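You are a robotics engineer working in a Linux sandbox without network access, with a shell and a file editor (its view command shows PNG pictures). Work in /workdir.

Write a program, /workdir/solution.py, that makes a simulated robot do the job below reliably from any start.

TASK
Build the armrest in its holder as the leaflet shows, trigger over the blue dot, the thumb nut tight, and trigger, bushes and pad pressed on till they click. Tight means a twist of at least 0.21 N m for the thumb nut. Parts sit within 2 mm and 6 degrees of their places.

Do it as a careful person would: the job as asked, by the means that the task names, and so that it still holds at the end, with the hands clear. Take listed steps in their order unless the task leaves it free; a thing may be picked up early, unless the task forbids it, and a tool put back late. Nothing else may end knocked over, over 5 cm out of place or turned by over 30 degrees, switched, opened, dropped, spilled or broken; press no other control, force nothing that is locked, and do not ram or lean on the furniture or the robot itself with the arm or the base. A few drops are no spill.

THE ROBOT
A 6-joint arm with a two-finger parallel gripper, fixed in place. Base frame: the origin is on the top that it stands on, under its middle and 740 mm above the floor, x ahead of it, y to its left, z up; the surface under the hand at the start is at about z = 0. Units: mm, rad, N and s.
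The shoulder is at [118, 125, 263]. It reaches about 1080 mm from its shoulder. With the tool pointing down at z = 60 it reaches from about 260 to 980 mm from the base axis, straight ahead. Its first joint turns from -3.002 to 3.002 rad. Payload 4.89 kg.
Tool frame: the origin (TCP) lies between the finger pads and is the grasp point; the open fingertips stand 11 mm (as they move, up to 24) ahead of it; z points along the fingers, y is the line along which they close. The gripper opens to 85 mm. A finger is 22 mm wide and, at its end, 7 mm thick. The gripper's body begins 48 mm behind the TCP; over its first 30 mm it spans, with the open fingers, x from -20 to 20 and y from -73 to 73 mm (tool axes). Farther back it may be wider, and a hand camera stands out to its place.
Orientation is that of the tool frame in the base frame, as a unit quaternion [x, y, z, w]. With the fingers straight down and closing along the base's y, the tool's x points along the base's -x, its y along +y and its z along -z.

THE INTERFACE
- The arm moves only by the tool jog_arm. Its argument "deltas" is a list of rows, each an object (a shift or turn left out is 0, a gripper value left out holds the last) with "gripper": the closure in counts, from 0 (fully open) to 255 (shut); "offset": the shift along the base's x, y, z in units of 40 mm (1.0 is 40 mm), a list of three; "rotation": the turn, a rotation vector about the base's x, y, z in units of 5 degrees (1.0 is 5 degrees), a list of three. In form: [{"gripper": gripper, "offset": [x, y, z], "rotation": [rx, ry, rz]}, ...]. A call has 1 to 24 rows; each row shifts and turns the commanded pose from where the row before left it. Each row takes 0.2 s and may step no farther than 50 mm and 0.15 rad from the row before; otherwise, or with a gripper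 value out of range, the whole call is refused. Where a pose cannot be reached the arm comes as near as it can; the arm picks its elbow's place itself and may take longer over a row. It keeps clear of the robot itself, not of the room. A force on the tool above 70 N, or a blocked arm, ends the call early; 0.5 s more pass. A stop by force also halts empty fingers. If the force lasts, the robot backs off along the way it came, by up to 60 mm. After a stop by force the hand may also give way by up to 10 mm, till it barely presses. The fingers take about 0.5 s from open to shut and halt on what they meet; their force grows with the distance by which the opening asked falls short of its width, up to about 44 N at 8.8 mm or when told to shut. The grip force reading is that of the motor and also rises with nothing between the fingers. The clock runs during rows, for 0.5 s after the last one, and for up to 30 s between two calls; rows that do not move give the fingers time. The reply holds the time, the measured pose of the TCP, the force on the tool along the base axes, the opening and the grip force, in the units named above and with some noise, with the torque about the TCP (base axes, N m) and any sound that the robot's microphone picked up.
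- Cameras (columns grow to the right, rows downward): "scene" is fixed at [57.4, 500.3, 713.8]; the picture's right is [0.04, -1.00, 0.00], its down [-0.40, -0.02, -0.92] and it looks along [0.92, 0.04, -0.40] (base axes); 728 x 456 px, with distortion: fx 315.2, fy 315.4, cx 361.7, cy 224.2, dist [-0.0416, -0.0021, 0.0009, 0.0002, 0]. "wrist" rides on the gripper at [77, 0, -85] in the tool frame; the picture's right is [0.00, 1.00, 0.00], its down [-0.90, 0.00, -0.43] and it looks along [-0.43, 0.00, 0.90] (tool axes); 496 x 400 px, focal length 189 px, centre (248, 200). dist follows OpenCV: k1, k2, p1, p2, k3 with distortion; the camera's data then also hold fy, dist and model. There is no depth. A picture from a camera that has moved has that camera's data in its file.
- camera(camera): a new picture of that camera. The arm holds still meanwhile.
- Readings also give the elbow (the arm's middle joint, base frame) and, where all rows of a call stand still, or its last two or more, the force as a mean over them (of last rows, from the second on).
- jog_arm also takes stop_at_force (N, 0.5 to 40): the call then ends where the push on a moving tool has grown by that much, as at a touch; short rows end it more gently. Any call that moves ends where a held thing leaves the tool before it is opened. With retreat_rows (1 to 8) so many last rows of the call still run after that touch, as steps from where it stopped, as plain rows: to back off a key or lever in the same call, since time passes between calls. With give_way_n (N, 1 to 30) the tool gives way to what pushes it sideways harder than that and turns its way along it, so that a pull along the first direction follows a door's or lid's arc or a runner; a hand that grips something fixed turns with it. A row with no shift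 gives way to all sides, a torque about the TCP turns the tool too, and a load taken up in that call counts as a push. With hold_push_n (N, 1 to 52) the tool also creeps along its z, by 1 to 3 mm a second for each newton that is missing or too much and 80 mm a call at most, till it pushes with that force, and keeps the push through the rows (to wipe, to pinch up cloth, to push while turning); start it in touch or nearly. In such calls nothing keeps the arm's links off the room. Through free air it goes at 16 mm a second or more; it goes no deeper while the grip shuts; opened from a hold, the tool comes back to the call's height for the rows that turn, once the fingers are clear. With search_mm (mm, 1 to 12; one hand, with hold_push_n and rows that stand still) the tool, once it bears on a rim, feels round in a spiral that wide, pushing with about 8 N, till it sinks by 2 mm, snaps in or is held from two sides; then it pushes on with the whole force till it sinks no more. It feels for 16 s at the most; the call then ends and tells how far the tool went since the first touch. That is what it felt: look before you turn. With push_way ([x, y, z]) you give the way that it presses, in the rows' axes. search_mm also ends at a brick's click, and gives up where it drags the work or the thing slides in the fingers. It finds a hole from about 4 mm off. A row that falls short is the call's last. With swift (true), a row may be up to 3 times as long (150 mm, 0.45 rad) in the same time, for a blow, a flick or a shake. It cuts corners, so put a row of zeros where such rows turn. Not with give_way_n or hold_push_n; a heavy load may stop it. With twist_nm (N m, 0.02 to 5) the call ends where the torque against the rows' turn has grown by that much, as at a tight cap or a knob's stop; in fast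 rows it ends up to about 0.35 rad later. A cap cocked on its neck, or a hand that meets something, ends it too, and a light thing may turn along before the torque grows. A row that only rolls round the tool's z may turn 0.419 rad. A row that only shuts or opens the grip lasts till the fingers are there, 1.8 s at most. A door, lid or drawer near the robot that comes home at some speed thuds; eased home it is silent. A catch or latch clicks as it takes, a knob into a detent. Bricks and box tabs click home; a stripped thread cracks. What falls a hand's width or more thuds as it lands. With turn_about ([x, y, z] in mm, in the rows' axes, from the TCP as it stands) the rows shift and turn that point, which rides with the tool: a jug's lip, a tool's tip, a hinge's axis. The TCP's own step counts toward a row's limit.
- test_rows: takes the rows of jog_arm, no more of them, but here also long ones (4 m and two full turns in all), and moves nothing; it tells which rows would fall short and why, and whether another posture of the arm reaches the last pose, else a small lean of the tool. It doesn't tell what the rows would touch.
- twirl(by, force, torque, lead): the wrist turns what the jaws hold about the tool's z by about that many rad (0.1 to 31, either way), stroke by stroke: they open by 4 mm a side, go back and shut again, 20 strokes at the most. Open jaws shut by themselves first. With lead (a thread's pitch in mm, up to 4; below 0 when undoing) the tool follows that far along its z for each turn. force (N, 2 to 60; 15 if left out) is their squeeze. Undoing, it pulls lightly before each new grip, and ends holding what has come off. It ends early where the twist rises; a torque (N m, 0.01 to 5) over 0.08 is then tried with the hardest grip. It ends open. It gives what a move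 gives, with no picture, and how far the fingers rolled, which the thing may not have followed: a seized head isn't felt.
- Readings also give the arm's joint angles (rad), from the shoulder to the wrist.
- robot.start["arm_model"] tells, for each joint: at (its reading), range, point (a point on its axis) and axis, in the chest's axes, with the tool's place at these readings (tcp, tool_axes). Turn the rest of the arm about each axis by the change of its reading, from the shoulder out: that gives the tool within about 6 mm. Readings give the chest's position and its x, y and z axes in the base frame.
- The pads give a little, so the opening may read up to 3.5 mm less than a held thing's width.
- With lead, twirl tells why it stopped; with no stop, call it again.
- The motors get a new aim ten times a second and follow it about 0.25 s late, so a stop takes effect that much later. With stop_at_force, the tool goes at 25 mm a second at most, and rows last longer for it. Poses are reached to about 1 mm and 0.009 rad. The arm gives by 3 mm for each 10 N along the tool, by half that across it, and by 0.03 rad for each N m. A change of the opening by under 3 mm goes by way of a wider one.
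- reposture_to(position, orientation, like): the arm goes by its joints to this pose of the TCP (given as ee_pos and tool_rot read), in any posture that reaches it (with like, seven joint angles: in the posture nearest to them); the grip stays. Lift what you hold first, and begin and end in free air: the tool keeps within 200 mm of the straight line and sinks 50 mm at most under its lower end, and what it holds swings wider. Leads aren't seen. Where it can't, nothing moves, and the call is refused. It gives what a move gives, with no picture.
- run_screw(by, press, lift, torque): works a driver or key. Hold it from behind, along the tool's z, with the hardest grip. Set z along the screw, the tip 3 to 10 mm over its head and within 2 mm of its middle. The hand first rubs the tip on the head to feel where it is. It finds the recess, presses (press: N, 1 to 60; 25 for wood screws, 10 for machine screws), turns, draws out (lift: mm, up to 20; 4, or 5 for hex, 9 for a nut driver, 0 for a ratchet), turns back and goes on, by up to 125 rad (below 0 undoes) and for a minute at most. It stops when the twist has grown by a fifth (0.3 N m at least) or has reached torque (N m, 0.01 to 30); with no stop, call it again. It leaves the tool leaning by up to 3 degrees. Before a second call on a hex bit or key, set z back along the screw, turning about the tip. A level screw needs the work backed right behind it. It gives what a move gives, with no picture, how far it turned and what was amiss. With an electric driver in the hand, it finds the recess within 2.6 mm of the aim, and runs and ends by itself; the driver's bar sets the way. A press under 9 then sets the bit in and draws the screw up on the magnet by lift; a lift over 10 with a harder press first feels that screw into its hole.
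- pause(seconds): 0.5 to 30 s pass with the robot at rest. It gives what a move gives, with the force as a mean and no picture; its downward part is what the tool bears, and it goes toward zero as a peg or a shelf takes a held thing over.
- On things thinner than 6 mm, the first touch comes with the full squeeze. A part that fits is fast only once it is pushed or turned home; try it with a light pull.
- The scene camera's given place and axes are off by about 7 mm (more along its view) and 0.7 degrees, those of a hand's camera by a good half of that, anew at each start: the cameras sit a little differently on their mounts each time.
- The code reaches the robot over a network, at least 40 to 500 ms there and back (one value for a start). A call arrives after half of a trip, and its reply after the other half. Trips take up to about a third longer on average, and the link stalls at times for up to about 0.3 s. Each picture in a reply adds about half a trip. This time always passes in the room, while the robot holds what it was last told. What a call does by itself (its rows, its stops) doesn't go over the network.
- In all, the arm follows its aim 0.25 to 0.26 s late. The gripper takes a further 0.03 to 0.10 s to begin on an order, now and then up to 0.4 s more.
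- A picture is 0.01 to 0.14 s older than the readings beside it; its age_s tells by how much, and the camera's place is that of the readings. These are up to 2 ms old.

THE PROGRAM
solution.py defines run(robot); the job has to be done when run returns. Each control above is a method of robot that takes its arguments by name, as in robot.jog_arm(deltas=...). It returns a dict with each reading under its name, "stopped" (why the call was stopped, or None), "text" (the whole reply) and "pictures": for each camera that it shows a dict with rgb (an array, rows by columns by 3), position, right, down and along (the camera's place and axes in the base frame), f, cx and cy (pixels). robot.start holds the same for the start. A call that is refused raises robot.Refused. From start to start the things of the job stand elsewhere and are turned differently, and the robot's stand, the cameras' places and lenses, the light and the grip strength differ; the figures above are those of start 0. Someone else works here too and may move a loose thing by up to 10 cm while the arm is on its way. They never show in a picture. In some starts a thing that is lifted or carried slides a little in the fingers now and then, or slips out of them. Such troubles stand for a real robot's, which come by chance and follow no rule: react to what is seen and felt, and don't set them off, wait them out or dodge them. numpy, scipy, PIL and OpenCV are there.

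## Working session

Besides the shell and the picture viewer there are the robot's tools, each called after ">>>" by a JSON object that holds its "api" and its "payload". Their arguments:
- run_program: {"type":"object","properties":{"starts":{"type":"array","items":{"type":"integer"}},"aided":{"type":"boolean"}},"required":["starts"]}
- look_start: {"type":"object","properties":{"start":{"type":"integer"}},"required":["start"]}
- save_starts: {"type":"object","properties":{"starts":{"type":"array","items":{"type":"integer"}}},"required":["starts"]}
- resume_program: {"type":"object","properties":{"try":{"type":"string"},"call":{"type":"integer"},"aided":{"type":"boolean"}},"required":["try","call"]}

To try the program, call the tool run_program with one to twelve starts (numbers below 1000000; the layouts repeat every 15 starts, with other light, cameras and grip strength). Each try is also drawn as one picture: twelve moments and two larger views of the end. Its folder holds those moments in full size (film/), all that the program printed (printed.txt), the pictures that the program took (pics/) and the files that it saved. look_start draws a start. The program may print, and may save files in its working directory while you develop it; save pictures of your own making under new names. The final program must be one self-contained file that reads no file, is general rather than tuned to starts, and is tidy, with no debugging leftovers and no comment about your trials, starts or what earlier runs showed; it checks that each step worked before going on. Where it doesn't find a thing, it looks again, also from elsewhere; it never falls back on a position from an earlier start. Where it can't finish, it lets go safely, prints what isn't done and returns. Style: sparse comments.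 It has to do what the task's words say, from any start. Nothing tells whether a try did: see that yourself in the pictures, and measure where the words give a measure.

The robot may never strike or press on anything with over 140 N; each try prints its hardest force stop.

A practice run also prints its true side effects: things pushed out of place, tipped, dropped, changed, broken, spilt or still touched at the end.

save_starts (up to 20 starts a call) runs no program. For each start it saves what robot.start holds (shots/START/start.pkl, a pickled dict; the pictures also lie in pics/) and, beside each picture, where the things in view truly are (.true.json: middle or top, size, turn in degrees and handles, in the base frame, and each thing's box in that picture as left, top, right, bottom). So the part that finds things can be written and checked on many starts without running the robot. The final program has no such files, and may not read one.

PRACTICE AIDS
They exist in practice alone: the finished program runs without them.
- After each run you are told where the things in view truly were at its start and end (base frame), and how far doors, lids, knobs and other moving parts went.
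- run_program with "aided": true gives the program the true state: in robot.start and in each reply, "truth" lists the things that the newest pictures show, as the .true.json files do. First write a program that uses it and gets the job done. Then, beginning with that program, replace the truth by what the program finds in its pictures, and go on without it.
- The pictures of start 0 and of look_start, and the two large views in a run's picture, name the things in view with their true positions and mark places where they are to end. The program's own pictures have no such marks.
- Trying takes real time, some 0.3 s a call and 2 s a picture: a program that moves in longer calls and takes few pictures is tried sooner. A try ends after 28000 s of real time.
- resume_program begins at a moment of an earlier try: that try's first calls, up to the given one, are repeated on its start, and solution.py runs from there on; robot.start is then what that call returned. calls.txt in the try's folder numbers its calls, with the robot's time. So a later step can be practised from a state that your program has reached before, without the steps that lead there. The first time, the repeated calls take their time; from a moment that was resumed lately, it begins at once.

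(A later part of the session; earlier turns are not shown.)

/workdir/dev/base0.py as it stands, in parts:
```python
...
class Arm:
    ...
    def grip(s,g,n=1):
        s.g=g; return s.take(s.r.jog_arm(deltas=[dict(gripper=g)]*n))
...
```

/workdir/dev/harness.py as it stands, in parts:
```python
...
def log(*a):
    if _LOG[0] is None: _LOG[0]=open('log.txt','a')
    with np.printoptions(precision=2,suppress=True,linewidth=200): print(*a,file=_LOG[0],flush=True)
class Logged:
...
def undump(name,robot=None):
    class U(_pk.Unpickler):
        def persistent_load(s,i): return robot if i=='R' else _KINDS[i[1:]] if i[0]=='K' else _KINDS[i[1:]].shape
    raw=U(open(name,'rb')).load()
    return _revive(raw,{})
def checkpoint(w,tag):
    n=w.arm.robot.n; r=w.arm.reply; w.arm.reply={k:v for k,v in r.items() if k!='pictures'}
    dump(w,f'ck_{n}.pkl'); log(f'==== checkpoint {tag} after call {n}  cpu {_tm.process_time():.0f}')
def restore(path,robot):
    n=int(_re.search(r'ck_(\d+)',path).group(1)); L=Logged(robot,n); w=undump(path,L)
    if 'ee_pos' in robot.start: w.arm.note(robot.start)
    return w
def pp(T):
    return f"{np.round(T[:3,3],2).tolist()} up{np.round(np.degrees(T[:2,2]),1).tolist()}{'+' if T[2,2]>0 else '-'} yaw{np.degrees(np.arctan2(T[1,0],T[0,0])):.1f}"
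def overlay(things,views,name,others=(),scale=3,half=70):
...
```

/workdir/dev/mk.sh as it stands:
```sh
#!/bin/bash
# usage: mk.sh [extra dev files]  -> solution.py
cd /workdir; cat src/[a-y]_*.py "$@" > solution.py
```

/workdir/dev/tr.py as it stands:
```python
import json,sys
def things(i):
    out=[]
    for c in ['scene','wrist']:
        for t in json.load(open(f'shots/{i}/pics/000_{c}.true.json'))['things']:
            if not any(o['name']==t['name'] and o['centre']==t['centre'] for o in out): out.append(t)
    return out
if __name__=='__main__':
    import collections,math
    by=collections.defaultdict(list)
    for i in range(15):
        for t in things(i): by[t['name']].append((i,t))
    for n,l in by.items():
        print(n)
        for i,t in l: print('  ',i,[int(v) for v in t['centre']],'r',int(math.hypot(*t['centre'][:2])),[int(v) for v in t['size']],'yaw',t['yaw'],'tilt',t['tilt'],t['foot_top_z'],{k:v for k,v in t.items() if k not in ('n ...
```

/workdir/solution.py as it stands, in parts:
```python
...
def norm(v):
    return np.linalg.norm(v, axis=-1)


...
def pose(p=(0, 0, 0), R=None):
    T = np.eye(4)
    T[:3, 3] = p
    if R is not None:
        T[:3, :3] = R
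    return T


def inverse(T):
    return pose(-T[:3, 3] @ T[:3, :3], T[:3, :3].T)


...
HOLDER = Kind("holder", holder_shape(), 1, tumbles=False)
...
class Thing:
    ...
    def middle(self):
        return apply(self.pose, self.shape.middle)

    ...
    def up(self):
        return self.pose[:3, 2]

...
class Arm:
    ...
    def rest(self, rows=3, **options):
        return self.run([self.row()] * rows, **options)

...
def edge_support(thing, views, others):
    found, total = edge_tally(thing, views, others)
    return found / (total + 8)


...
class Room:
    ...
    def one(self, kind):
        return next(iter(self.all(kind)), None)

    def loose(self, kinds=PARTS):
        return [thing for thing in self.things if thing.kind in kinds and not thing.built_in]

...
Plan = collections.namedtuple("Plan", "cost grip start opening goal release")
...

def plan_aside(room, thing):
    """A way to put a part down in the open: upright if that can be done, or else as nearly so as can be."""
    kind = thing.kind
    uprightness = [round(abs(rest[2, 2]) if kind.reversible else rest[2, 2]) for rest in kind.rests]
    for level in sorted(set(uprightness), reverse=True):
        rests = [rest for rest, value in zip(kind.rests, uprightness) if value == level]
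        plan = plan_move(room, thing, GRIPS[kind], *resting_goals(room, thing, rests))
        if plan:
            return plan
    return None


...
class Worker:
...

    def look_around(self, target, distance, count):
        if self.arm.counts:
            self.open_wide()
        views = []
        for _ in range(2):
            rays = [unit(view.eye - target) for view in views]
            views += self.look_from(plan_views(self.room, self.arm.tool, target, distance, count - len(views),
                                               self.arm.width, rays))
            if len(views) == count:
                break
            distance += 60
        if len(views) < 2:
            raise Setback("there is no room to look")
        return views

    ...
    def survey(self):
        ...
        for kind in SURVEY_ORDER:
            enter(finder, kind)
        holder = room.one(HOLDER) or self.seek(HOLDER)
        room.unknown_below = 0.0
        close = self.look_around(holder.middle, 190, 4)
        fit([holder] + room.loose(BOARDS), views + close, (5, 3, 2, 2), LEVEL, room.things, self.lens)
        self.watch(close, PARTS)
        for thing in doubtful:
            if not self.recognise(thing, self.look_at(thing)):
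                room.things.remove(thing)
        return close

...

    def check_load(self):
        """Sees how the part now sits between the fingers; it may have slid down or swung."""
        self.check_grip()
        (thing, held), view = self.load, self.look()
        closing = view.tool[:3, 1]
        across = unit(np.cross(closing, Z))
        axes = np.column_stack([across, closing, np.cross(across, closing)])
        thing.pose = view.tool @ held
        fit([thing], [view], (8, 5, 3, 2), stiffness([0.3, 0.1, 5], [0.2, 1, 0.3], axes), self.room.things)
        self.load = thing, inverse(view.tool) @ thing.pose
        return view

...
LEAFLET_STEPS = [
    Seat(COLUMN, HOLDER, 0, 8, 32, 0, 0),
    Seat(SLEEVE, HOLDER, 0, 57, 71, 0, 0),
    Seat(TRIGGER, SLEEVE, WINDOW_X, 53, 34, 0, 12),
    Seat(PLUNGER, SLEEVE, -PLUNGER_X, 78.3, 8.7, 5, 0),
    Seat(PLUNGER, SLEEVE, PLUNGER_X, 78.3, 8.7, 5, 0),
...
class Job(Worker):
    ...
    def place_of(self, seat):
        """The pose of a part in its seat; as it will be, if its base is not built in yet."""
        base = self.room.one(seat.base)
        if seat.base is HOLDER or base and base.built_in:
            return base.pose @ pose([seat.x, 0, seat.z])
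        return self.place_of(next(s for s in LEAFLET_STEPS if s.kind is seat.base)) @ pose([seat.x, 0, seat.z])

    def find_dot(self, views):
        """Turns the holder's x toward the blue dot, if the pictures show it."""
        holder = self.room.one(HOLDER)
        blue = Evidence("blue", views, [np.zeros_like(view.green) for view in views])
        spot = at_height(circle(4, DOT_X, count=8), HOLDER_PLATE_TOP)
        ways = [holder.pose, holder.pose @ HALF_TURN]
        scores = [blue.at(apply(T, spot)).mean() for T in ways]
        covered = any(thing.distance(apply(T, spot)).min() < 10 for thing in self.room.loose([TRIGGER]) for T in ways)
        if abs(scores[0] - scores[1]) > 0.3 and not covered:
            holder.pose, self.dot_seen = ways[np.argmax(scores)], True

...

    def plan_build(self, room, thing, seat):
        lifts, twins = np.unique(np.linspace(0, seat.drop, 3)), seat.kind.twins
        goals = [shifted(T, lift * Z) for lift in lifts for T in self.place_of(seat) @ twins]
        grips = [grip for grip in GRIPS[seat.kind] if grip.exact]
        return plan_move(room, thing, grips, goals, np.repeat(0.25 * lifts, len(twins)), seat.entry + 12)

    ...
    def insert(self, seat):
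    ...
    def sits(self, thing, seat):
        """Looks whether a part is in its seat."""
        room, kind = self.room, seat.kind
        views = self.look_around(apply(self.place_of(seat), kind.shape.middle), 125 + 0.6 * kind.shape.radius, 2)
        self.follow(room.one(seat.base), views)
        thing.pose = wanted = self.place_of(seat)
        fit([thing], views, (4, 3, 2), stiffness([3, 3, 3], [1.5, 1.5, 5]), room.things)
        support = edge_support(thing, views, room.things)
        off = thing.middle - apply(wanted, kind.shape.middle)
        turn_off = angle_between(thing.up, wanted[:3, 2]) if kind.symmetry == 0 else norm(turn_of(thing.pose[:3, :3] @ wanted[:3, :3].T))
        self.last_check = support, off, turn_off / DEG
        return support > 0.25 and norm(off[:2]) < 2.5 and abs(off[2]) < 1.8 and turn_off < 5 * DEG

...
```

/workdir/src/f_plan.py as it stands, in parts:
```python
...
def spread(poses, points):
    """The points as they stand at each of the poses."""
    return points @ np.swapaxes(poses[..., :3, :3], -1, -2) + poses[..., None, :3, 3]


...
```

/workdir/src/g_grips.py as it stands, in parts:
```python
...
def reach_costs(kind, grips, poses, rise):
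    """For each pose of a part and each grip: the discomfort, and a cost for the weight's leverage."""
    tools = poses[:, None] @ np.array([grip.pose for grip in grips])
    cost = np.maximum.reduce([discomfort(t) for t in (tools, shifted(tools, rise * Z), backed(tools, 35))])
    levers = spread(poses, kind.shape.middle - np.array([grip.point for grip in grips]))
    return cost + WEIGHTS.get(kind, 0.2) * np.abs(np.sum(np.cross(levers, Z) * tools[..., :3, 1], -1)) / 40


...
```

```bash
cd /workdir && git add -A src dev/*.py dev/*.sh >/dev/null 2>&1; git -c user.name=me -c user.email=me@x commit -qm "job layer draft" ; cat > dev/run1.py <<'EOF'

_RESUME=None
def _desc(a):
    if isinstance(a,Thing): return f'<{a.kind.name} {pp(a.pose)}>'
    if isinstance(a,Kind): return a.name
    if isinstance(a,Seat): return f'seat({a.kind.name},{a.x})'
    if isinstance(a,Plan):
        g=a.grip; s=a.start@g.pose; e=a.goal@g.pose
        ln=lambda T: round(np.degrees(np.arccos(np.clip(-T[2,2],-1,1))))
        return f'Plan(c{a.cost:.1f} w{g.width} pt{g.point.tolist()} tcp{np.round(g.pose[:3,3],1).tolist()} lean{ln(s)}/{ln(e)} open{a.opening}/{a.release} goal{pp(a.goal)})'
    if isinstance(a,np.ndarray): return pp(a) if a.shape==(4,4) else str(np.round(a,1).tolist()) if a.size<7 else f'arr{a.shape}'
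    if isinstance(a,(list,tuple)): return f'[{len(a)}]' if len(a)>3 or any(isinstance(x,View) for x in a) else '['+','.join(_desc(x) for x in a)+']'
    if isinstance(a,(float,np.floating)): return f'{a:.2f}'
    if isinstance(a,(int,bool,str,np.bool_)) or a is None: return str(a)
    return type(a).__name__
_DEPTH=[0]
def _trace(owner,name,after=None,quiet=False):
    f=getattr(owner,name) if not isinstance(owner,dict) else owner[name]
    def g(*a,**k):
        args=a[1:] if not isinstance(owner,dict) else a
        if not quiet: log('  '*_DEPTH[0]+f'> {name}',' '.join(_desc(x) for x in args))
        _DEPTH[0]+=1; t0=_tm.process_time()
        try: r=f(*a,**k)
        except Setback as e:
            _DEPTH[0]-=1; log('  '*_DEPTH[0]+f'! {name} SETBACK {e}'); raise
        _DEPTH[0]-=1
        x=after(r,*a) if after else ''
        log('  '*_DEPTH[0]+f'< {name}',_desc(r),x or '',f'cpu{_tm.process_time()-t0:.0f}')
        return r
    if isinstance(owner,dict): owner[name]=g
    else: setattr(owner,name,g)
def _n(w): return '%03d'%w.arm.robot.n
def _a_recog(r,w,t,views,*a):
    overlay([t],views,f'o{_n(w)}_recog',w.room.things); return _desc(t)+f' support {edge_support(t,views,w.room.things):.2f}'
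def _a_load(r,w):
    t,h=w.load; overlay([t],[r],f'o{_n(w)}_load',w.room.things); return f'held {pp(h)} nominal {pp(inverse(w.plan.grip.pose))} support {edge_support(t,[r],w.room.things):.2f}'
def _a_sits(r,w,t,seat,*a):
    overlay([t],_LAST[0],f'o{_n(w)}_sits',w.room.things); return _desc(t)+' '+str([np.round(v,2).tolist() for v in getattr(w,'last_check',[])])
_LAST=[None]
def _a_around(r,*a): _LAST[0]=r
def _a_survey(r,w):
    log('walls',w.room.walls,'lens',w.lens.correction[:3,3])
    for t in w.room.things: log('   ',_desc(t))
def _a_step(r,w,seat):
    print(f'{seat.kind.name}@{w.arm.reply["clock"]:.0f}',end=' ')
for _nm in 'study take put_down set_aside clear_way seek insert feel_in press_home tighten try_step recover clear_site let_go lose'.split():
    if hasattr(Job,_nm): _trace(Job,_nm)
_trace(Job,'recognise',_a_recog,True); _trace(Job,'check_load',_a_load,True); _trace(Job,'sits',_a_sits); _trace(Job,'survey',_a_survey)
_trace(Job,'look_around',_a_around,True); _trace(Job,'plan_build',None,True); _trace(Job,'height',None,True)
_trace(Job,'follow',lambda r,w,b,*a:_desc(b),True); _trace(Job,'find_dot',lambda r,w,*a:f'{w.dot_seen} '+_desc(w.room.one(HOLDER)),True)
_trace(globals(),'plan_aside',None,True)
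_do=Job.do_step
def _do_step(w,seat):
    w.arm.rest(1); p,w.plan=w.plan,None; todo=w.to_do; w.to_do=[LEAFLET_STEPS.index(s) for s in todo]; la=w.lost_at; w.lost_at={}
    checkpoint(w,seat.kind.name); w.to_do=todo; w.plan=p; w.lost_at=la
    _do(w,seat); _a_step(None,w,seat)
Job.do_step=_do_step
_run=run
def run(robot):
    try:
        if _RESUME:
            w=restore(_RESUME,robot); w.to_do=[LEAFLET_STEPS[i] for i in w.to_do]
            Job.survey=lambda s:None; fd=Job.find_dot; Job.find_dot=lambda s,v: v and fd(s,v)
            globals()['Job']=lambda r:w
            _run(w.robot)
        else: _run(Logged(robot))
    except Exception:
        log(_tb.format_exc()); print(_tb.format_exc()[-600:])
    print('cpu',round(_tm.process_time()))
EOF
cat > dev/mkd.sh <<'EOF'
#!/bin/bash
# dev build; optional: RUNPREFIX CALL to resume
cd /workdir; dev/mk.sh dev/harness.py dev/run1.py
if [ -n "$1" ]; then d=$(ls -d /workdir/runs/$1* | tail -1); echo "_RESUME='$d/ck_$2.pkl'" >> solution.py; fi
python3 -c "import solution"
EOF
chmod +x dev/mkd.sh; time dev/mkd.sh
cat > dev/q1.py <<'EOF'
import sys,time; sys.path.insert(0,'/workdir')
import solution as S
from solution import *
S.log=lambda *a:None
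for n in map(int,sys.argv[1:]):
    d=undump(f'/workdir/dev/rooms/{n}.pkl'); room=d['room']
    w=object.__new__(Job); w.room=room; w.to_do=list(LEAFLET_STEPS); out=[]
    H=room.one(HOLDER)
    print('== layout',n%15,'holder',pp(H.pose))
    for seat in LEAFLET_STEPS:
        t=min(room.loose([seat.kind]),key=lambda t:norm(t.middle-H.middle)); t0=time.time()
        p=w.plan_build(room,t,seat); t1=time.time()-t0; s=''
        if p is None or p.cost>9:
            t0=time.time(); a=plan_aside(room,t); s=f'  ASIDE {S._desc(a)[:90]} {time.time()-t0:.1f}s'
        if p is None or p.cost>7 or t1>3: print(f'  {seat.kind.name:12s} r{norm(t.middle[:2]):.0f} up{t.up[2]:.2f} {S._desc(p)[:80]} {t1:.1f}s',s)
        t.pose=w.place_of(seat); t.built_in=True
EOF
(timeout 550 python3 dev/q1.py 15 16 17 18 19 20 21 > /tmp/q1a.txt 2>&1 &  timeout 550 python3 dev/q1.py 22 23 24 25 26 27 28 29 > /tmp/q1b.txt 2>&1; wait); cat /tmp/q1a.txt /tmp/q1b.txt
```

```text
== layout 0 holder [809.99, 157.66, 0.0] up[-0.0, 0.0]+ yaw-0.0
  column       r904 up1.00 Plan(c32.0 w46 pt[0, 0, 105] tcp[0.0, 0.0, 111.4] lean0/0 open64.0/64.0 goal[809 0.0s   ASIDE Plan(c25.8 w46 pt[0, 0, 105] tcp[0.0, 0.0, 111.4] lean0/0 open64.0/64.0 goal[371.02, 364.4 0.1s
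  sleeve       r1112 up1.00 None 0.0s   ASIDE Plan(c55.9 w8 pt[0, 0, 102] tcp[0.0, 12.8, 114.8] lean45/45 open26.0/26.0 goal[366.09, 360 0.7s
  ball plunger r747 up1.00 Plan(c14.2 w12 pt[0, 0, 8] tcp[-4.8, 0.0, 31.3] lean30/30 open30.0/30.0 goal[781 1.2s   ASIDE Plan(c8.8 w12 pt[0, 0, 8] tcp[-3.8, 0.0, 29.6] lean30/30 open30.0/30.0 goal[552.0, 276.41, 0.9s
  swivel plate r726 up-0.86 None 0.0s   ASIDE None 1.1s
  thumb nut    r761 up-0.00 None 0.0s   ASIDE Plan(c10.2 w28 pt[0, 0, 6] tcp[17.7, 0.0, 23.7] lean47/45 open46.0/46.0 goal[552.0, 276.41 1.5s
  arm pad      r930 up1.00 Plan(c36.4 w56 pt[-25, 0, 14] tcp[-27.7, 0.0, 24.2] lean18/15 open74.0/74.0 goal 0.1s   ASIDE Plan(c5.4 w56 pt[-25, 0, 14] tcp[-27.7, 0.0, 24.2] lean18/15 open74.0/74.0 goal[521.34, 33 0.5s
== layout 1 holder [810.42, 110.69, -0.0] up[-0.0, -0.0]+ yaw-0.0
  column       r867 up1.00 Plan(c13.2 w46 pt[0, 0, 105] tcp[0.0, 0.0, 111.4] lean0/0 open64.0/64.0 goal[810 0.0s   ASIDE Plan(c7.4 w46 pt[0, 0, 105] tcp[0.0, 0.0, 111.4] lean0/0 open64.0/64.0 goal[384.0, 322.0,  0.1s
  sleeve       r1083 up1.00 Plan(c80.8 w44 pt[25, 0, 80] tcp[19.1, 0.0, 90.2] lean30/30 open62.0/62.0 goal[8 0.0s   ASIDE Plan(c35.1 w8 pt[0, 0, 102] tcp[-3.3, -12.3, 114.8] lean45/45 open26.0/26.0 goal[350.78, 3 0.7s
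  trigger      r721 up0.09 None 0.0s   ASIDE Plan(c10.9 w16 pt[0, 0, 18] tcp[23.6, 0.0, 25.3] lean25/60 open27.0/34.0 goal[534.0, 322.0 0.7s
  swivel plate r394 up0.99 Plan(c85.1 w44 pt[15.0, 0.0, 3.5] tcp[15.0, 0.0, 22.7] lean6/0 open62.0/62.0 goa 0.0s   ASIDE Plan(c24.3 w44 pt[55.0, 0.0, 3.5] tcp[55.0, 0.0, 22.7] lean6/0 open62.0/62.0 goal[384.0, 2 0.1s
  arm pad      r1082 up1.00 None 0.0s   ASIDE None 0.1s
== layout 2 holder [809.03, 159.54, -0.0] up[-0.0, 0.0]+ yaw0.1
  column       r812 up0.00 None 0.2s   ASIDE Plan(c54.7 w46 pt[0, 0, 60] tcp[0.0, -16.8, 69.7] lean30/60 open57.0/64.0 goal[508.0, 374. 0.2s
  sleeve       r917 up1.00 Plan(c72.0 w44 pt[25, 0, 80] tcp[25.0, 0.0, 91.7] lean0/0 open62.0/62.0 goal[809 0.0s   ASIDE Plan(c6.3 w8 pt[0, 0, 102] tcp[0.0, 0.0, 120.1] lean0/0 open26.0/26.0 goal[354.78, 338.42, 0.6s
  swivel plate r793 up1.00 Plan(c116.9 w44 pt[15.0, 0.0, 3.5] tcp[15.0, 0.0, 22.7] lean0/0 open62.0/62.0 go 0.0s   ASIDE Plan(c55.6 w44 pt[55.0, 0.0, 3.5] tcp[55.0, 0.0, 22.7] lean0/0 open62.0/62.0 goal[538.0, 3 0.2s
  thumb nut    r768 up1.00 None 0.0s   ASIDE Plan(c10.4 w28 pt[0, 0, 6] tcp[-12.0, 0.0, 25.8] lean45/45 open46.0/46.0 goal[538.0, 314.0 0.7s
  arm pad      r1117 up0.99 None 0.0s   ASIDE None 0.1s
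== layout 3 holder [531.18, 120.28, -0.0] up[-0.0, 0.0]+ yaw45.1
  column       r784 up1.00 Plan(c41.3 w46 pt[0, 0, 105] tcp[0.0, 0.0, 111.4] lean0/0 open64.0/64.0 goal[531 0.0s   ASIDE Plan(c26.2 w46 pt[0, 0, 105] tcp[0.0, 0.0, 111.4] lean0/0 open64.0/64.0 goal[627.64, 521.4 0.1s
  sleeve       r951 up1.00 Plan(c45.5 w44 pt[0, 0, 80] tcp[0.0, 0.0, 91.7] lean0/0 open62.0/62.0 goal[531.1 0.0s   ASIDE Plan(c9.9 w8 pt[0, 0, 102] tcp[0.0, 0.0, 120.1] lean0/0 open26.0/26.0 goal[480.27, 366.64, 0.5s
  ball plunger r557 up1.00 None 0.7s   ASIDE None 1.2s
  ball plunger r501 up1.00 None 0.7s   ASIDE None 1.0s
  swivel plate r590 up1.00 Plan(c75.1 w44 pt[15.0, 0.0, 3.5] tcp[27.6, 0.0, 25.4] lean30/30 open62.0/62.0 g 0.3s   ASIDE Plan(c40.2 w44 pt[55.0, 0.0, 3.5] tcp[60.8, 0.0, 25.0] lean15/15 open62.0/62.0 goal[457.93 0.3s
  pad bush     r248 up1.00 None 0.0s   ASIDE Plan(c5.1 w30 pt[0, 0, 8] tcp[11.2, 0.0, 27.3] lean30/30 open48.0/48.0 goal[351.87, -433.1 0.3s
  arm pad      r784 up1.00 Plan(c40.6 w56 pt[25, 0, 14] tcp[25.0, 0.0, 24.6] lean0/0 open74.0/74.0 goal[531 0.0s   ASIDE Plan(c24.5 w56 pt[75, 0, 14] tcp[75.0, 0.0, 24.6] lean0/0 open74.0/74.0 goal[606.43, 457.8 0.1s
== layout 4 holder [756.39, -387.96, -0.0] up[-0.0, 0.0]+ yaw-45.0
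  column       r1037 up1.00 Plan(c66.7 w46 pt[0, 0, 105] tcp[0.0, 3.2, 110.6] lean30/30 open64.0/64.0 goal[7 0.0s   ASIDE Plan(c58.1 w46 pt[0, 0, 105] tcp[0.0, 3.2, 110.6] lean30/30 open64.0/64.0 goal[563.51, 102 0.1s
  sleeve       r820 up1.00 Plan(c65.8 w44 pt[0, 0, 80] tcp[0.0, 0.0, 91.7] lean0/0 open62.0/62.0 goal[756.3 0.0s   ASIDE Plan(c7.1 w8 pt[0, 0, 102] tcp[0.0, 0.0, 120.1] lean0/0 open26.0/26.0 goal[568.44, 148.9,  0.6s
  swivel plate r652 up0.99 Plan(c87.2 w44 pt[15.0, 0.0, 3.5] tcp[15.0, 0.0, 22.7] lean8/0 open62.0/62.0 goa 0.0s   ASIDE Plan(c28.2 w44 pt[35.0, 0.0, 3.5] tcp[35.0, 0.0, 22.7] lean8/0 open62.0/62.0 goal[584.72,  0.1s
  thumb nut    r940 up1.00 None 0.0s   ASIDE Plan(c3.4 w28 pt[0, 0, 6] tcp[0.1, 0.0, 26.7] lean15/15 open46.0/46.0 goal[733.21, -67.38, 0.2s
  arm pad      r1093 up1.00 None 0.0s   ASIDE None 0.1s
== layout 5 holder [290.15, -340.33, -0.0] up[-0.0, -0.0]+ yaw90.0
  column       r538 up1.00 Plan(c31.2 w21 pt[0, 0, 105] tcp[0.0, 0.0, 113.9] lean0/0 open39.0/39.0 goal[290 0.0s   ASIDE Plan(c17.7 w21 pt[0, 0, 105] tcp[0.0, 0.0, 113.9] lean0/0 open39.0/39.0 goal[80.49, -764.4 0.1s
  sleeve       r441 up1.00 Plan(c20.9 w44 pt[-28, 0, 80] tcp[-28.0, 0.0, 91.7] lean0/0 open62.0/62.0 goal[2 0.0s   ASIDE Plan(c7.1 w8 pt[0, 0, 102] tcp[0.0, 0.0, 120.1] lean0/0 open26.0/26.0 goal[85.47, -646.61, 0.5s
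  swivel plate r664 up0.99 Plan(c64.0 w44 pt[15.0, 0.0, 3.5] tcp[15.0, 0.0, 22.7] lean10/0 open62.0/62.0 go 0.0s   ASIDE Plan(c39.9 w44 pt[55.0, 0.0, 3.5] tcp[55.0, 0.0, 22.7] lean10/0 open62.0/62.0 goal[79.15,  0.2s
  thumb nut    r477 up1.00 None 0.0s   ASIDE Plan(c7.5 w28 pt[0, 0, 6] tcp[-11.2, 0.0, 25.5] lean30/30 open46.0/46.0 goal[522.17, 169.5 0.8s
  arm pad      r327 up1.00 None 0.0s   ASIDE Plan(c14.8 w56 pt[-50, 0, 14] tcp[-47.3, 0.0, 24.2] lean15/15 open74.0/74.0 goal[80.49, -7 0.2s
== layout 6 holder [811.39, 210.57, -0.0] up[-0.0, 0.0]+ yaw0.1
  column       r969 up-0.00 Plan(c34.5 w46 pt[0, 0, 60] tcp[0.0, 16.8, 69.7] lean30/60 open64.0/64.0 goal[81 0.1s   ASIDE Plan(c24.3 w46 pt[0, 0, 60] tcp[0.0, -16.8, 69.7] lean30/60 open64.0/64.0 goal[456.71, 420 0.3s
  sleeve       r1080 up1.00 Plan(c73.6 w44 pt[25, 0, 80] tcp[16.7, 0.0, 88.3] lean45/45 open62.0/62.0 goal[8 0.0s   ASIDE Plan(c37.9 w44 pt[0, 0, 80] tcp[-8.3, 0.0, 88.3] lean45/4 open62.0/62.0 goal[363.31, 447.5 0.6s
  swivel plate r715 up1.00 Plan(c74.8 w44 pt[15.0, 0.0, 3.5] tcp[15.0, 0.0, 22.7] lean5/0 open62.0/62.0 goa 0.0s   ASIDE Plan(c13.2 w44 pt[55.0, 0.0, 3.5] tcp[55.0, 0.0, 22.7] lean5/0 open62.0/62.0 goal[517.51,  0.2s
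  arm pad      r1096 up1.00 None 0.0s   ASIDE Plan(c42.0 w56 pt[75, 0, 14] tcp[86.3, 0.0, 33.6] lean26/30 open74.0/74.0 goal[487.11, 390 0.3s
== layout 7 holder [510.36, -239.02, -0.0] up[-0.0, 0.0]+ yaw0.0
  column       r864 up1.00 Plan(c47.6 w46 pt[0, 0, 105] tcp[0.0, 0.0, 111.4] lean0/0 open64.0/64.0 goal[510 0.0s   ASIDE Plan(c34.1 w21 pt[0, 0, 105] tcp[0.0, 0.0, 113.9] lean0/0 open39.0/39.0 goal[482.0, 4.0, 0 0.1s
  sleeve       r818 up1.00 Plan(c55.9 w44 pt[25, 0, 80] tcp[25.0, 0.0, 91.7] lean0/0 open62.0/62.0 goal[510 0.0s   ASIDE Plan(c9.6 w8 pt[0, 0, 102] tcp[0.0, 0.0, 120.1] lean0/0 open26.0/26.0 goal[475.56, -26.0,  0.7s
  swivel plate r584 up1.00 Plan(c74.9 w44 pt[15.0, 0.0, 3.5] tcp[15.0, 0.0, 22.7] lean0/0 open62.0/62.0 goa 0.0s   ASIDE Plan(c37.6 w44 pt[55.0, 0.0, 3.5] tcp[55.0, 0.0, 22.7] lean0/0 open62.0/62.0 goal[482.0, 4 0.2s
  pad bush     r490 up1.00 Plan(c8.3 w30 pt[0, 0, 8] tcp[-11.1, 0.0, 28.2] lean15/15 open48.0/48.0 goal[460 0.3s 
  arm pad      r827 up1.00 Plan(c36.2 w56 pt[25, 0, 14] tcp[25.0, 0.0, 24.6] lean4/0 open74.0/74.0 goal[510 0.0s   ASIDE Plan(c17.9 w56 pt[50, 0, 14] tcp[50.0, 0.0, 24.6] lean4/0 open74.0/74.0 goal[602.0, -56.0, 0.1s
== layout 8 holder [529.28, 119.71, -0.0] up[0.0, 0.0]+ yaw45.2
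  column       r915 up1.00 Plan(c37.1 w46 pt[0, 0, 105] tcp[0.0, 0.0, 111.4] lean0/0 open64.0/64.0 goal[529 0.0s   ASIDE Plan(c22.7 w46 pt[0, 0, 105] tcp[0.0, 0.0, 111.4] lean0/0 open64.0/64.0 goal[475.15, 419.4 0.1s
  sleeve       r914 up1.00 Plan(c55.9 w44 pt[25, 0, 80] tcp[25.0, 0.0, 91.7] lean0/0 open62.0/62.0 goal[529 0.0s   ASIDE Plan(c8.5 w8 pt[0, 0, 102] tcp[0.0, 0.0, 120.1] lean0/0 open26.0/26.0 goal[344.65, 286.56, 0.6s
  trigger      r278 up1.00 None 0.0s   ASIDE Plan(c4.2 w24 pt[0, 0, 39] tcp[10.1, 0.0, 56.5] lean30/30 open42.0/42.0 goal[347.87, -429. 0.2s
  swivel plate r649 up1.00 Plan(c55.5 w44 pt[15.0, 0.0, 3.5] tcp[15.0, 0.0, 22.7] lean0/0 open62.0/62.0 goa 0.0s   ASIDE Plan(c21.9 w44 pt[55.0, 0.0, 3.5] tcp[55.0, 0.0, 22.7] lean0/0 open62.0/62.0 goal[347.87,  0.2s
  arm pad      r765 up0.97 Plan(c42.4 w56 pt[25, 0, 14] tcp[25.0, 0.0, 24.6] lean13/0 open74.0/74.0 goal[52 0.0s   ASIDE Plan(c26.1 w56 pt[50, 0, 14] tcp[50.0, 0.0, 24.6] lean13/0 open74.0/74.0 goal[475.15, 334. 0.1s
== layout 9 holder [810.84, 60.2, -0.0] up[-0.0, 0.0]+ yaw0.1
  column       r858 up1.00 Plan(c44.2 w46 pt[0, 0, 105] tcp[0.0, 0.0, 111.4] lean0/0 open64.0/64.0 goal[810 0.0s   ASIDE Plan(c21.5 w21 pt[0, 0, 105] tcp[0.0, 0.0, 113.9] lean0/0 open39.0/39.0 goal[538.0, 278.0, 0.1s
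  sleeve       r1063 up1.00 Plan(c74.0 w44 pt[25, 0, 80] tcp[19.1, 0.0, 90.2] lean30/30 open62.0/62.0 goal[8 0.0s   ASIDE Plan(c34.3 w8 pt[0, 0, 102] tcp[-0.0, -9.0, 117.7] lean30/30 open26.0/26.0 goal[711.95, 27 0.6s
  swivel plate r442 up1.00 Plan(c87.8 w44 pt[0.0, 0.0, 3.5] tcp[0.0, 0.0, 22.7] lean0/0 open62.0/62.0 goal[ 0.2s   ASIDE Plan(c26.7 w44 pt[55.0, 0.0, 3.5] tcp[55.0, 0.0, 22.7] lean0/0 open62.0/62.0 goal[328.0, 2 0.2s
  pad bush     r863 up1.00 None 0.2s   ASIDE Plan(c4.7 w30 pt[0, 0, 8] tcp[-4.9, 0.0, 27.5] lean30/30 open48.0/48.0 goal[568.0, 248.0,  0.4s
  arm pad      r1047 up1.00 Plan(c72.6 w56 pt[0, 0, 14] tcp[-4.3, 0.0, 30.0] lean15/15 open74.0/74.0 goal[81 0.0s   ASIDE None 0.3s
== layout 10 holder [810.25, 59.53, 0.0] up[-0.0, 0.0]+ yaw-0.0
  column       r1092 up1.00 Plan(c103.1 w21 pt[0, 0, 105] tcp[-4.4, 0.0, 112.7] lean30/30 open39.0/39.0 goal 0.0s   ASIDE Plan(c62.8 w21 pt[0, 0, 105] tcp[-4.4, 0.0, 112.7] lean30/30 open39.0/39.0 goal[544.46, 27 0.1s
  sleeve       r868 up1.00 None 0.0s   ASIDE Plan(c9.9 w8 pt[0, 0, 102] tcp[0.0, 0.0, 120.1] lean0/0 open26.0/26.0 goal[399.4, 280.61,  0.7s
  ball plunger r827 up1.00 Plan(c13.5 w12 pt[0, 0, 8] tcp[-10.7, 0.0, 29.3] lean45/45 open30.0/30.0 goal[78 1.6s   ASIDE Plan(c5.5 w12 pt[0, 0, 8] tcp[-10.3, 0.0, 25.8] lean30/30 open30.0/30.0 goal[455.06, 335.8 0.4s
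  swivel plate r880 up1.00 Plan(c60.7 w44 pt[15.0, 0.0, 3.5] tcp[15.0, 0.0, 22.7] lean0/0 open62.0/62.0 goa 0.0s   ASIDE Plan(c2.8 w44 pt[15.0, 0.0, 3.5] tcp[15.0, 0.0, 22.7] lean0/0 open62.0/62.0 goal[544.46, 2 0.1s
  arm pad      r1056 up0.99 None 0.0s   ASIDE None 0.1s
== layout 11 holder [289.93, -340.73, -0.0] up[-0.0, -0.0]+ yaw90.0
  column       r422 up1.00 Plan(c31.9 w46 pt[0, 0, 105] tcp[0.0, 0.0, 111.4] lean0/0 open64.0/64.0 goal[289 0.0s   ASIDE Plan(c19.0 w21 pt[0, 0, 105] tcp[0.0, 0.0, 113.9] lean0/0 open39.0/39.0 goal[66.0, -752.0, 0.1s
  sleeve       r490 up1.00 Plan(c16.8 w44 pt[-28, 0, 80] tcp[-28.0, 0.0, 91.7] lean0/0 open62.0/62.0 goal[2 0.0s   ASIDE Plan(c5.4 w44 pt[-28, 0, 80] tcp[-28.0, 0.0, 91.7] lean0/0 open62.0/62.0 goal[72.44, -602. 0.6s
  swivel plate r700 up1.00 Plan(c73.9 w44 pt[15.0, 0.0, 3.5] tcp[15.0, 0.0, 22.7] lean0/0 open62.0/62.0 goa 0.0s   ASIDE Plan(c52.6 w44 pt[55.0, 0.0, 3.5] tcp[55.0, 0.0, 22.7] lean0/0 open50.0/62.0 goal[66.0, -6 0.2s
  pad bush     r497 up1.00 None 0.2s   ASIDE Plan(c8.5 w30 pt[0, 0, 8] tcp[-9.8, 0.0, 25.6] lean45/45 open48.0/48.0 goal[6.0, -632.0, 0 0.8s
  arm pad      r314 up1.00 None 0.0s   ASIDE Plan(c6.3 w56 pt[75, 0, 14] tcp[77.7, 0.0, 24.2] lean15/15 open74.0/74.0 goal[96.0, -632.0 0.2s
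== layout 12 holder [810.44, 209.92, -0.0] up[-0.0, 0.0]+ yaw0.2
  column       r1110 up1.00 Plan(c72.5 w46 pt[0, 0, 105] tcp[0.0, 4.6, 109.6] lean45/45 open64.0/64.0 goal[8 0.0s   ASIDE Plan(c61.6 w46 pt[0, 0, 105] tcp[0.0, 4.6, 109.6] lean45/45 open64.0/64.0 goal[538.0, 452. 0.1s
  sleeve       r815 up1.00 Plan(c58.6 w44 pt[0, 0, 80] tcp[0.0, 0.0, 91.7] lean0/0 open62.0/62.0 goal[810.4 0.0s   ASIDE Plan(c8.1 w8 pt[0, 0, 102] tcp[0.0, 0.0, 120.1] lean0/0 open26.0/26.0 goal[539.12, 428.34, 0.6s
  swivel plate r713 up1.00 Plan(c66.9 w44 pt[15.0, 0.0, 3.5] tcp[15.0, 0.0, 22.7] lean0/0 open62.0/62.0 goa 0.0s   ASIDE Plan(c8.2 w44 pt[15.0, 0.0, 3.5] tcp[15.0, 0.0, 22.7] lean0/0 open62.0/62.0 goal[358.0, 42 0.2s
  arm pad      r1085 up0.98 None 0.0s   ASIDE Plan(c46.7 w56 pt[-75, 0, 14] tcp[-77.7, 0.0, 24.2] lean17/15 open74.0/74.0 goal[508.0, 39 0.2s
== layout 13 holder [860.11, 261.19, 0.0] up[-0.0, 0.0]+ yaw0.1
  column       r807 up1.00 Plan(c44.1 w46 pt[0, 0, 105] tcp[0.0, 0.0, 111.4] lean0/0 open64.0/64.0 goal[860 0.0s   ASIDE Plan(c31.5 w46 pt[0, 0, 105] tcp[0.0, 0.0, 111.4] lean0/0 open64.0/64.0 goal[594.0, 470.0, 0.1s
  sleeve       r1129 up1.00 None 0.0s   ASIDE Plan(c55.6 w8 pt[0, 0, 102] tcp[7.8, 13.6, 111.0] lean60/60 open26.0/26.0 goal[412.88, 463 0.6s
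  swivel plate r912 up1.00 Plan(c75.7 w44 pt[15.0, 0.0, 3.5] tcp[15.0, 0.0, 22.7] lean0/0 open62.0/62.0 goa 0.0s   ASIDE Plan(c10.7 w44 pt[55.0, 0.0, 3.5] tcp[55.0, 0.0, 22.7] lean0/0 open62.0/62.0 goal[354.0, 5 0.2s
  arm pad      r877 up0.98 Plan(c67.8 w56 pt[25, 0, 14] tcp[25.0, 0.0, 36.6] lean12/0 open67.0/74.0 goal[86 0.3s   ASIDE Plan(c35.0 w56 pt[-25, 0, 14] tcp[-29.3, 0.0, 30.0] lean19/15 open74.0/74.0 goal[414.0, 44 1.1s
== layout 14 holder [809.52, 59.19, -0.0] up[-0.0, 0.0]+ yaw0.1
  column       r1125 up1.00 Plan(c66.1 w46 pt[0, 0, 105] tcp[0.0, 5.6, 108.2] lean60/60 open64.0/64.0 goal[8 0.0s   ASIDE Plan(c63.3 w46 pt[0, 0, 105] tcp[0.0, 5.6, 108.2] lean60/60 open64.0/64.0 goal[328.0, 270. 0.1s
  sleeve       r1102 up1.00 None 0.0s   ASIDE Plan(c47.5 w8 pt[0, 0, 102] tcp[-9.0, -9.0, 114.8] lean45/33 open26.0/26.0 goal[440.43, 22 0.5s
  swivel plate r541 up1.00 Plan(c99.0 w44 pt[15.0, 0.0, 3.5] tcp[15.0, 0.0, 22.7] lean0/0 open62.0/62.0 goa 0.0s   ASIDE Plan(c38.9 w44 pt[55.0, 0.0, 3.5] tcp[55.0, 0.0, 22.7] lean0/0 open62.0/62.0 goal[598.0, 3 0.1s
  arm pad      r1011 up1.00 Plan(c52.2 w56 pt[0, 0, 14] tcp[-4.3, 0.0, 30.0] lean15/15 open74.0/74.0 goal[80 0.0s   ASIDE Plan(c23.4 w56 pt[0, 0, 14] tcp[-4.3, 0.0, 30.0] lean15/15 open74.0/74.0 goal[538.0, 270.0 0.1sbash: git: command not found

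real	0m1.424s
user	0m1.437s
sys	0m0.110s
```

```bash
cd /workdir && python3 - <<'EOF'
import re
s=open('src/g_grips.py').read()
s=s.replace("levers = spread(poses, kind.shape.middle - np.array([grip.point for grip in grips]))","levers = (kind.shape.middle - np.array([grip.point for grip in grips])) @ np.swapaxes(poses[:, :3, :3], 1, 2)")
open('src/g_grips.py','w').write(s)
EOF
dev/mkd.sh; python3 dev/tr.py | awk '/^soft arm pad/,/^zzz/' | head -16;  python3 dev/tr.py | grep -A15 '^armrest sleeve'
(timeout 550 python3 dev/q1.py 15 16 17 18 19 20 21 > /tmp/q1a.txt 2>&1 &  timeout 550 python3 dev/q1.py 22 23 24 25 26 27 28 29 > /tmp/q1b.txt 2>&1; wait); cat /tmp/q1a.txt /tmp/q1b.txt | sed -e 's/goal.\{0,30\} \([0-9.]*s\)/\1/g; s/\.0\b//g'
```

```text
soft arm pad
   0 [909, 195, 24] r 929 [220, 56, 29] yaw -75.0 tilt 10 [-1.0, 49.0] 
   1 [1080, -23, 27] r 1080 [220, 56, 29] yaw -61.0 tilt 0 [12.0, 41.0] 
   2 [1077, 294, 23] r 1116 [220, 56, 29] yaw -41.0 tilt 6 [-1.0, 47.0] 
   3 [709, 329, 23] r 781 [220, 56, 29] yaw 170.0 tilt 5 [-1.0, 46.0] 
   4 [1012, -412, 23] r 1092 [220, 56, 29] yaw 69.0 tilt 4 [0.0, 46.0] 
   5 [270, -184, 27] r 326 [220, 56, 29] yaw 103.0 tilt 0 [12.0, 41.0] 
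   6 [1012, 414, 23] r 1093 [220, 56, 29] yaw 66.0 tilt 5 [-1.0, 47.0] 
   7 [818, -118, 23] r 826 [220, 56, 29] yaw 46.0 tilt 6 [-1.0, 47.0] 
   8 [672, 366, 21] r 765 [220, 56, 29] yaw 51.0 tilt 11 [0.0, 43.0] 
   9 [1035, 149, 15] r 1045 [220, 56, 29] yaw -166.0 tilt 0 [0.0, 29.0] 
   10 [1031, 225, 24] r 1055 [220, 56, 29] yaw 101.0 tilt 5 [0.0, 48.0] 
   11 [312, 42, 27] r 314 [220, 56, 29] yaw -86.0 tilt 0 [12.0, 41.0] 
   12 [1038, 311, 21] r 1083 [220, 56, 29] yaw -163.0 tilt 8 [0.0, 43.0] 
   13 [811, 331, 19] r 875 [220, 56, 29] yaw -178.0 tilt 9 [0.0, 37.0] 
   14 [1005, 125, 26] r 1012 [220, 56, 29] yaw -114.0 tilt 6 [-1.0, 52.0] 
armrest sleeve
   0 [1112, 74, 68] r 1114 [137, 44, 112] yaw -68.0 tilt 0 [12.0, 124.0] 
   1 [1067, 175, 56] r 1081 [137, 44, 112] yaw 171.0 tilt 0 [0.0, 112.0] 
   2 [908, 149, 69] r 920 [137, 44, 112] yaw -158.0 tilt 5 [7.0, 130.0] 
   3 [930, 196, 68] r 950 [137, 44, 112] yaw 66.0 tilt 0 [12.0, 124.0] 
   4 [681, -458, 56] r 820 [137, 44, 112] yaw -2.0 tilt 0 [0.0, 112.0] 
   5 [441, -20, 68] r 441 [137, 44, 112] yaw 59.0 tilt 0 [12.0, 124.0] 
   6 [1065, 170, 68] r 1078 [137, 44, 112] yaw 148.0 tilt 0 [12.0, 124.0] 
   7 [703, -420, 56] r 818 [137, 44, 112] yaw 156.0 tilt 0 [0.0, 112.0] 
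   8 [880, 251, 68] r 915 [137, 44, 112] yaw -145.0 tilt 0 [12.0, 124.0] 
   9 [1052, -147, 68] r 1062 [137, 44, 112] yaw 137.0 tilt 0 [12.0, 124.0] 
   10 [856, 142, 56] r 867 [137, 44, 112] yaw 4.0 tilt 0 [0.0, 112.0] 
   11 [451, -192, 56] r 490 [137, 44, 112] yaw 54.0 tilt 0 [0.0, 112.0] 
   12 [810, 91, 56] r 815 [137, 44, 112] yaw 55.0 tilt 0 [0.0, 112.0] 
   13 [1121, 136, 68] r 1129 [137, 44, 112] yaw -78.0 tilt 0 [12.0, 124.0] 
   14 [1098, -95, 68] r 1102 [137, 44, 112] yaw 95.0 tilt 0 [12.0, 124.0] 
== layout 0 holder [809.99, 157.66, 0] up[-0, 0]+ yaw-0
  sleeve       r1112 up1.00 None 0.0s   ASIDE Plan(c8.7 w8 pt[0, 0, 102] tcp[0, 12.8, 114.8] lean45/45 open26/26 0.7s
  swivel plate r726 up-0.86 None 0.0s   ASIDE None 1.0s
  thumb nut    r761 up-0.00 None 0.0s   ASIDE Plan(c8.9 w28 pt[0, 0, 6] tcp[17.7, 0, 23.7] lean47/45 open46/46 1.7s
== layout 1 holder [810.42, 110.69, -0] up[-0, -0]+ yaw-0
  trigger      r721 up0.09 None 0.0s   ASIDE Plan(c9.8 w16 pt[0, 0, 18] tcp[23.6, 0, 25.3] lean25/60 open27/34 1.3s
  arm pad      r1082 up1.00 None 0.0s   ASIDE None 0.1s
== layout 2 holder [809.03, 159.54, -0] up[-0, 0]+ yaw0.1
  column       r812 up0.00 None 0.2s   ASIDE Plan(c6.8 w46 pt[0, 0, 60] tcp[0, -14.9, 64] lean15/75 open57/64 0.2s
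  thumb nut    r768 up1.00 None 0.0s   ASIDE Plan(c6.4 w28 pt[0, 0, 6] tcp[-12, 0, 25.8] lean45/45 open46/46 0.7s
  arm pad      r1117 up0.99 None 0.0s   ASIDE None 0.1s
== layout 3 holder [531.18, 120.28, -0] up[-0, 0]+ yaw45.1
  ball plunger r557 up1.00 None 0.8s   ASIDE None 1.3s
  ball plunger r501 up1.00 None 0.7s   ASIDE None 1.2s
  pad bush     r248 up1.00 None 0.0s   ASIDE Plan(c3.7 w30 pt[0, 0, 8] tcp[11.2, 0, 27.3] lean30/30 open48/48 0.2s
== layout 4 holder [756.39, -387.96, -0] up[-0, 0]+ yaw-45
  thumb nut    r940 up1.00 None 0.1s   ASIDE Plan(c2.5 w28 pt[0, 0, 6] tcp[0.1, 0, 26.7] lean15/15 open46/46 0.3s
  arm pad      r1093 up1.00 None 0.0s   ASIDE None 0.1s
== layout 5 holder [290.15, -340.33, -0] up[-0, -0]+ yaw90
  thumb nut    r477 up1.00 None 0.0s   ASIDE Plan(c5.6 w28 pt[0, 0, 6] tcp[-11.2, 0, 25.5] lean30/30 open46/46 0.9s
  arm pad      r327 up1.00 None 0.0s   ASIDE Plan(c6.2 w56 pt[-50, 0, 14] tcp[-47.3, 0, 24.2] lean15/15 open74/74 0.2s
== layout 6 holder [811.39, 210.57, -0] up[-0, 0]+ yaw0.1
  column       r969 up-0.00 Plan(c7.8 w46 pt[0, 0, 60] tcp[0, 16.8, 69.7] lean30/60 open64/64 0.1s 
  arm pad      r1096 up1.00 None 0.0s   ASIDE Plan(c13.1 w56 pt[75, 0, 14] tcp[86.3, 0, 33.6] lean26/30 open74/74 0.3s
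== layout 7 holder [510.36, -239.02, -0] up[-0, 0]+ yaw0
== layout 8 holder [529.28, 119.71, -0] up[0, 0]+ yaw45.2
  trigger      r278 up1.00 None 0.0s   ASIDE Plan(c2.8 w24 pt[0, 0, 39] tcp[10.1, 0, 56.5] lean30/30 open42/42 0.3s
== layout 9 holder [810.84, 60.2, -0] up[-0, 0]+ yaw0.1
  pad bush     r863 up1.00 None 0.2s   ASIDE Plan(c4.1 w30 pt[0, 0, 8] tcp[-4.9, 0, 27.5] lean30/30 open48/48 0.4s
== layout 10 holder [810.25, 59.53, 0] up[-0, 0]+ yaw-0
  sleeve       r868 up1.00 None 0.0s   ASIDE Plan(c0.8 w44 pt[25, 0, 80] tcp[25, 0, 91.7] lean0/0 open62/62 0.7s
  ball plunger r827 up1.00 Plan(c9.9 w12 pt[0, 0, 8] tcp[-10.7, 0, 29.3] lean45/45 open30/30 1.8s   ASIDE Plan(c4.6 w12 pt[0, 0, 8] tcp[-11.3, 0, 27.6] lean30/30 open30/30 0.6s
  arm pad      r1056 up0.99 None 0.0s   ASIDE None 0.1s
== layout 11 holder [289.93, -340.73, -0] up[-0, -0]+ yaw90
  pad bush     r497 up1.00 None 0.2s   ASIDE Plan(c6.7 w30 pt[0, 0, 8] tcp[-9.8, 0, 25.6] lean45/45 open48/48 0.6s
  arm pad      r314 up1.00 None 0.0s   ASIDE Plan(c5.4 w56 pt[0, 0, 14] tcp[11.7, 0, 25.7] lean45/45 open74/74 0.2s
== layout 12 holder [810.44, 209.92, -0] up[-0, 0]+ yaw0.2
  arm pad      r1085 up0.98 None 0.0s   ASIDE Plan(c8.7 w56 pt[-75, 0, 14] tcp[-77.7, 0, 24.2] lean17/15 open74/74 0.3s
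== layout 13 holder [860.11, 261.19, 0] up[-0, 0]+ yaw0.1
  sleeve       r1129 up1.00 None 0.0s   ASIDE Plan(c8.8 w8 pt[0, 0, 102] tcp[0, 12.8, 114.8] lean45/45 open26/26 0.7s
== layout 14 holder [809.52, 59.19, -0] up[-0, 0]+ yaw0.1
  column       r1125 up1.00 Plan(c7.9 w46 pt[0, 0, 105] tcp[0, 5.6, 108.2] lean60/60 open64/64 0.0s 
  sleeve       r1102 up1.00 None 0.0s   ASIDE Plan(c7.5 w8 pt[0, 0, 102] tcp[-0, -9, 117.7] lean30/30 open26/26 0.6s
```

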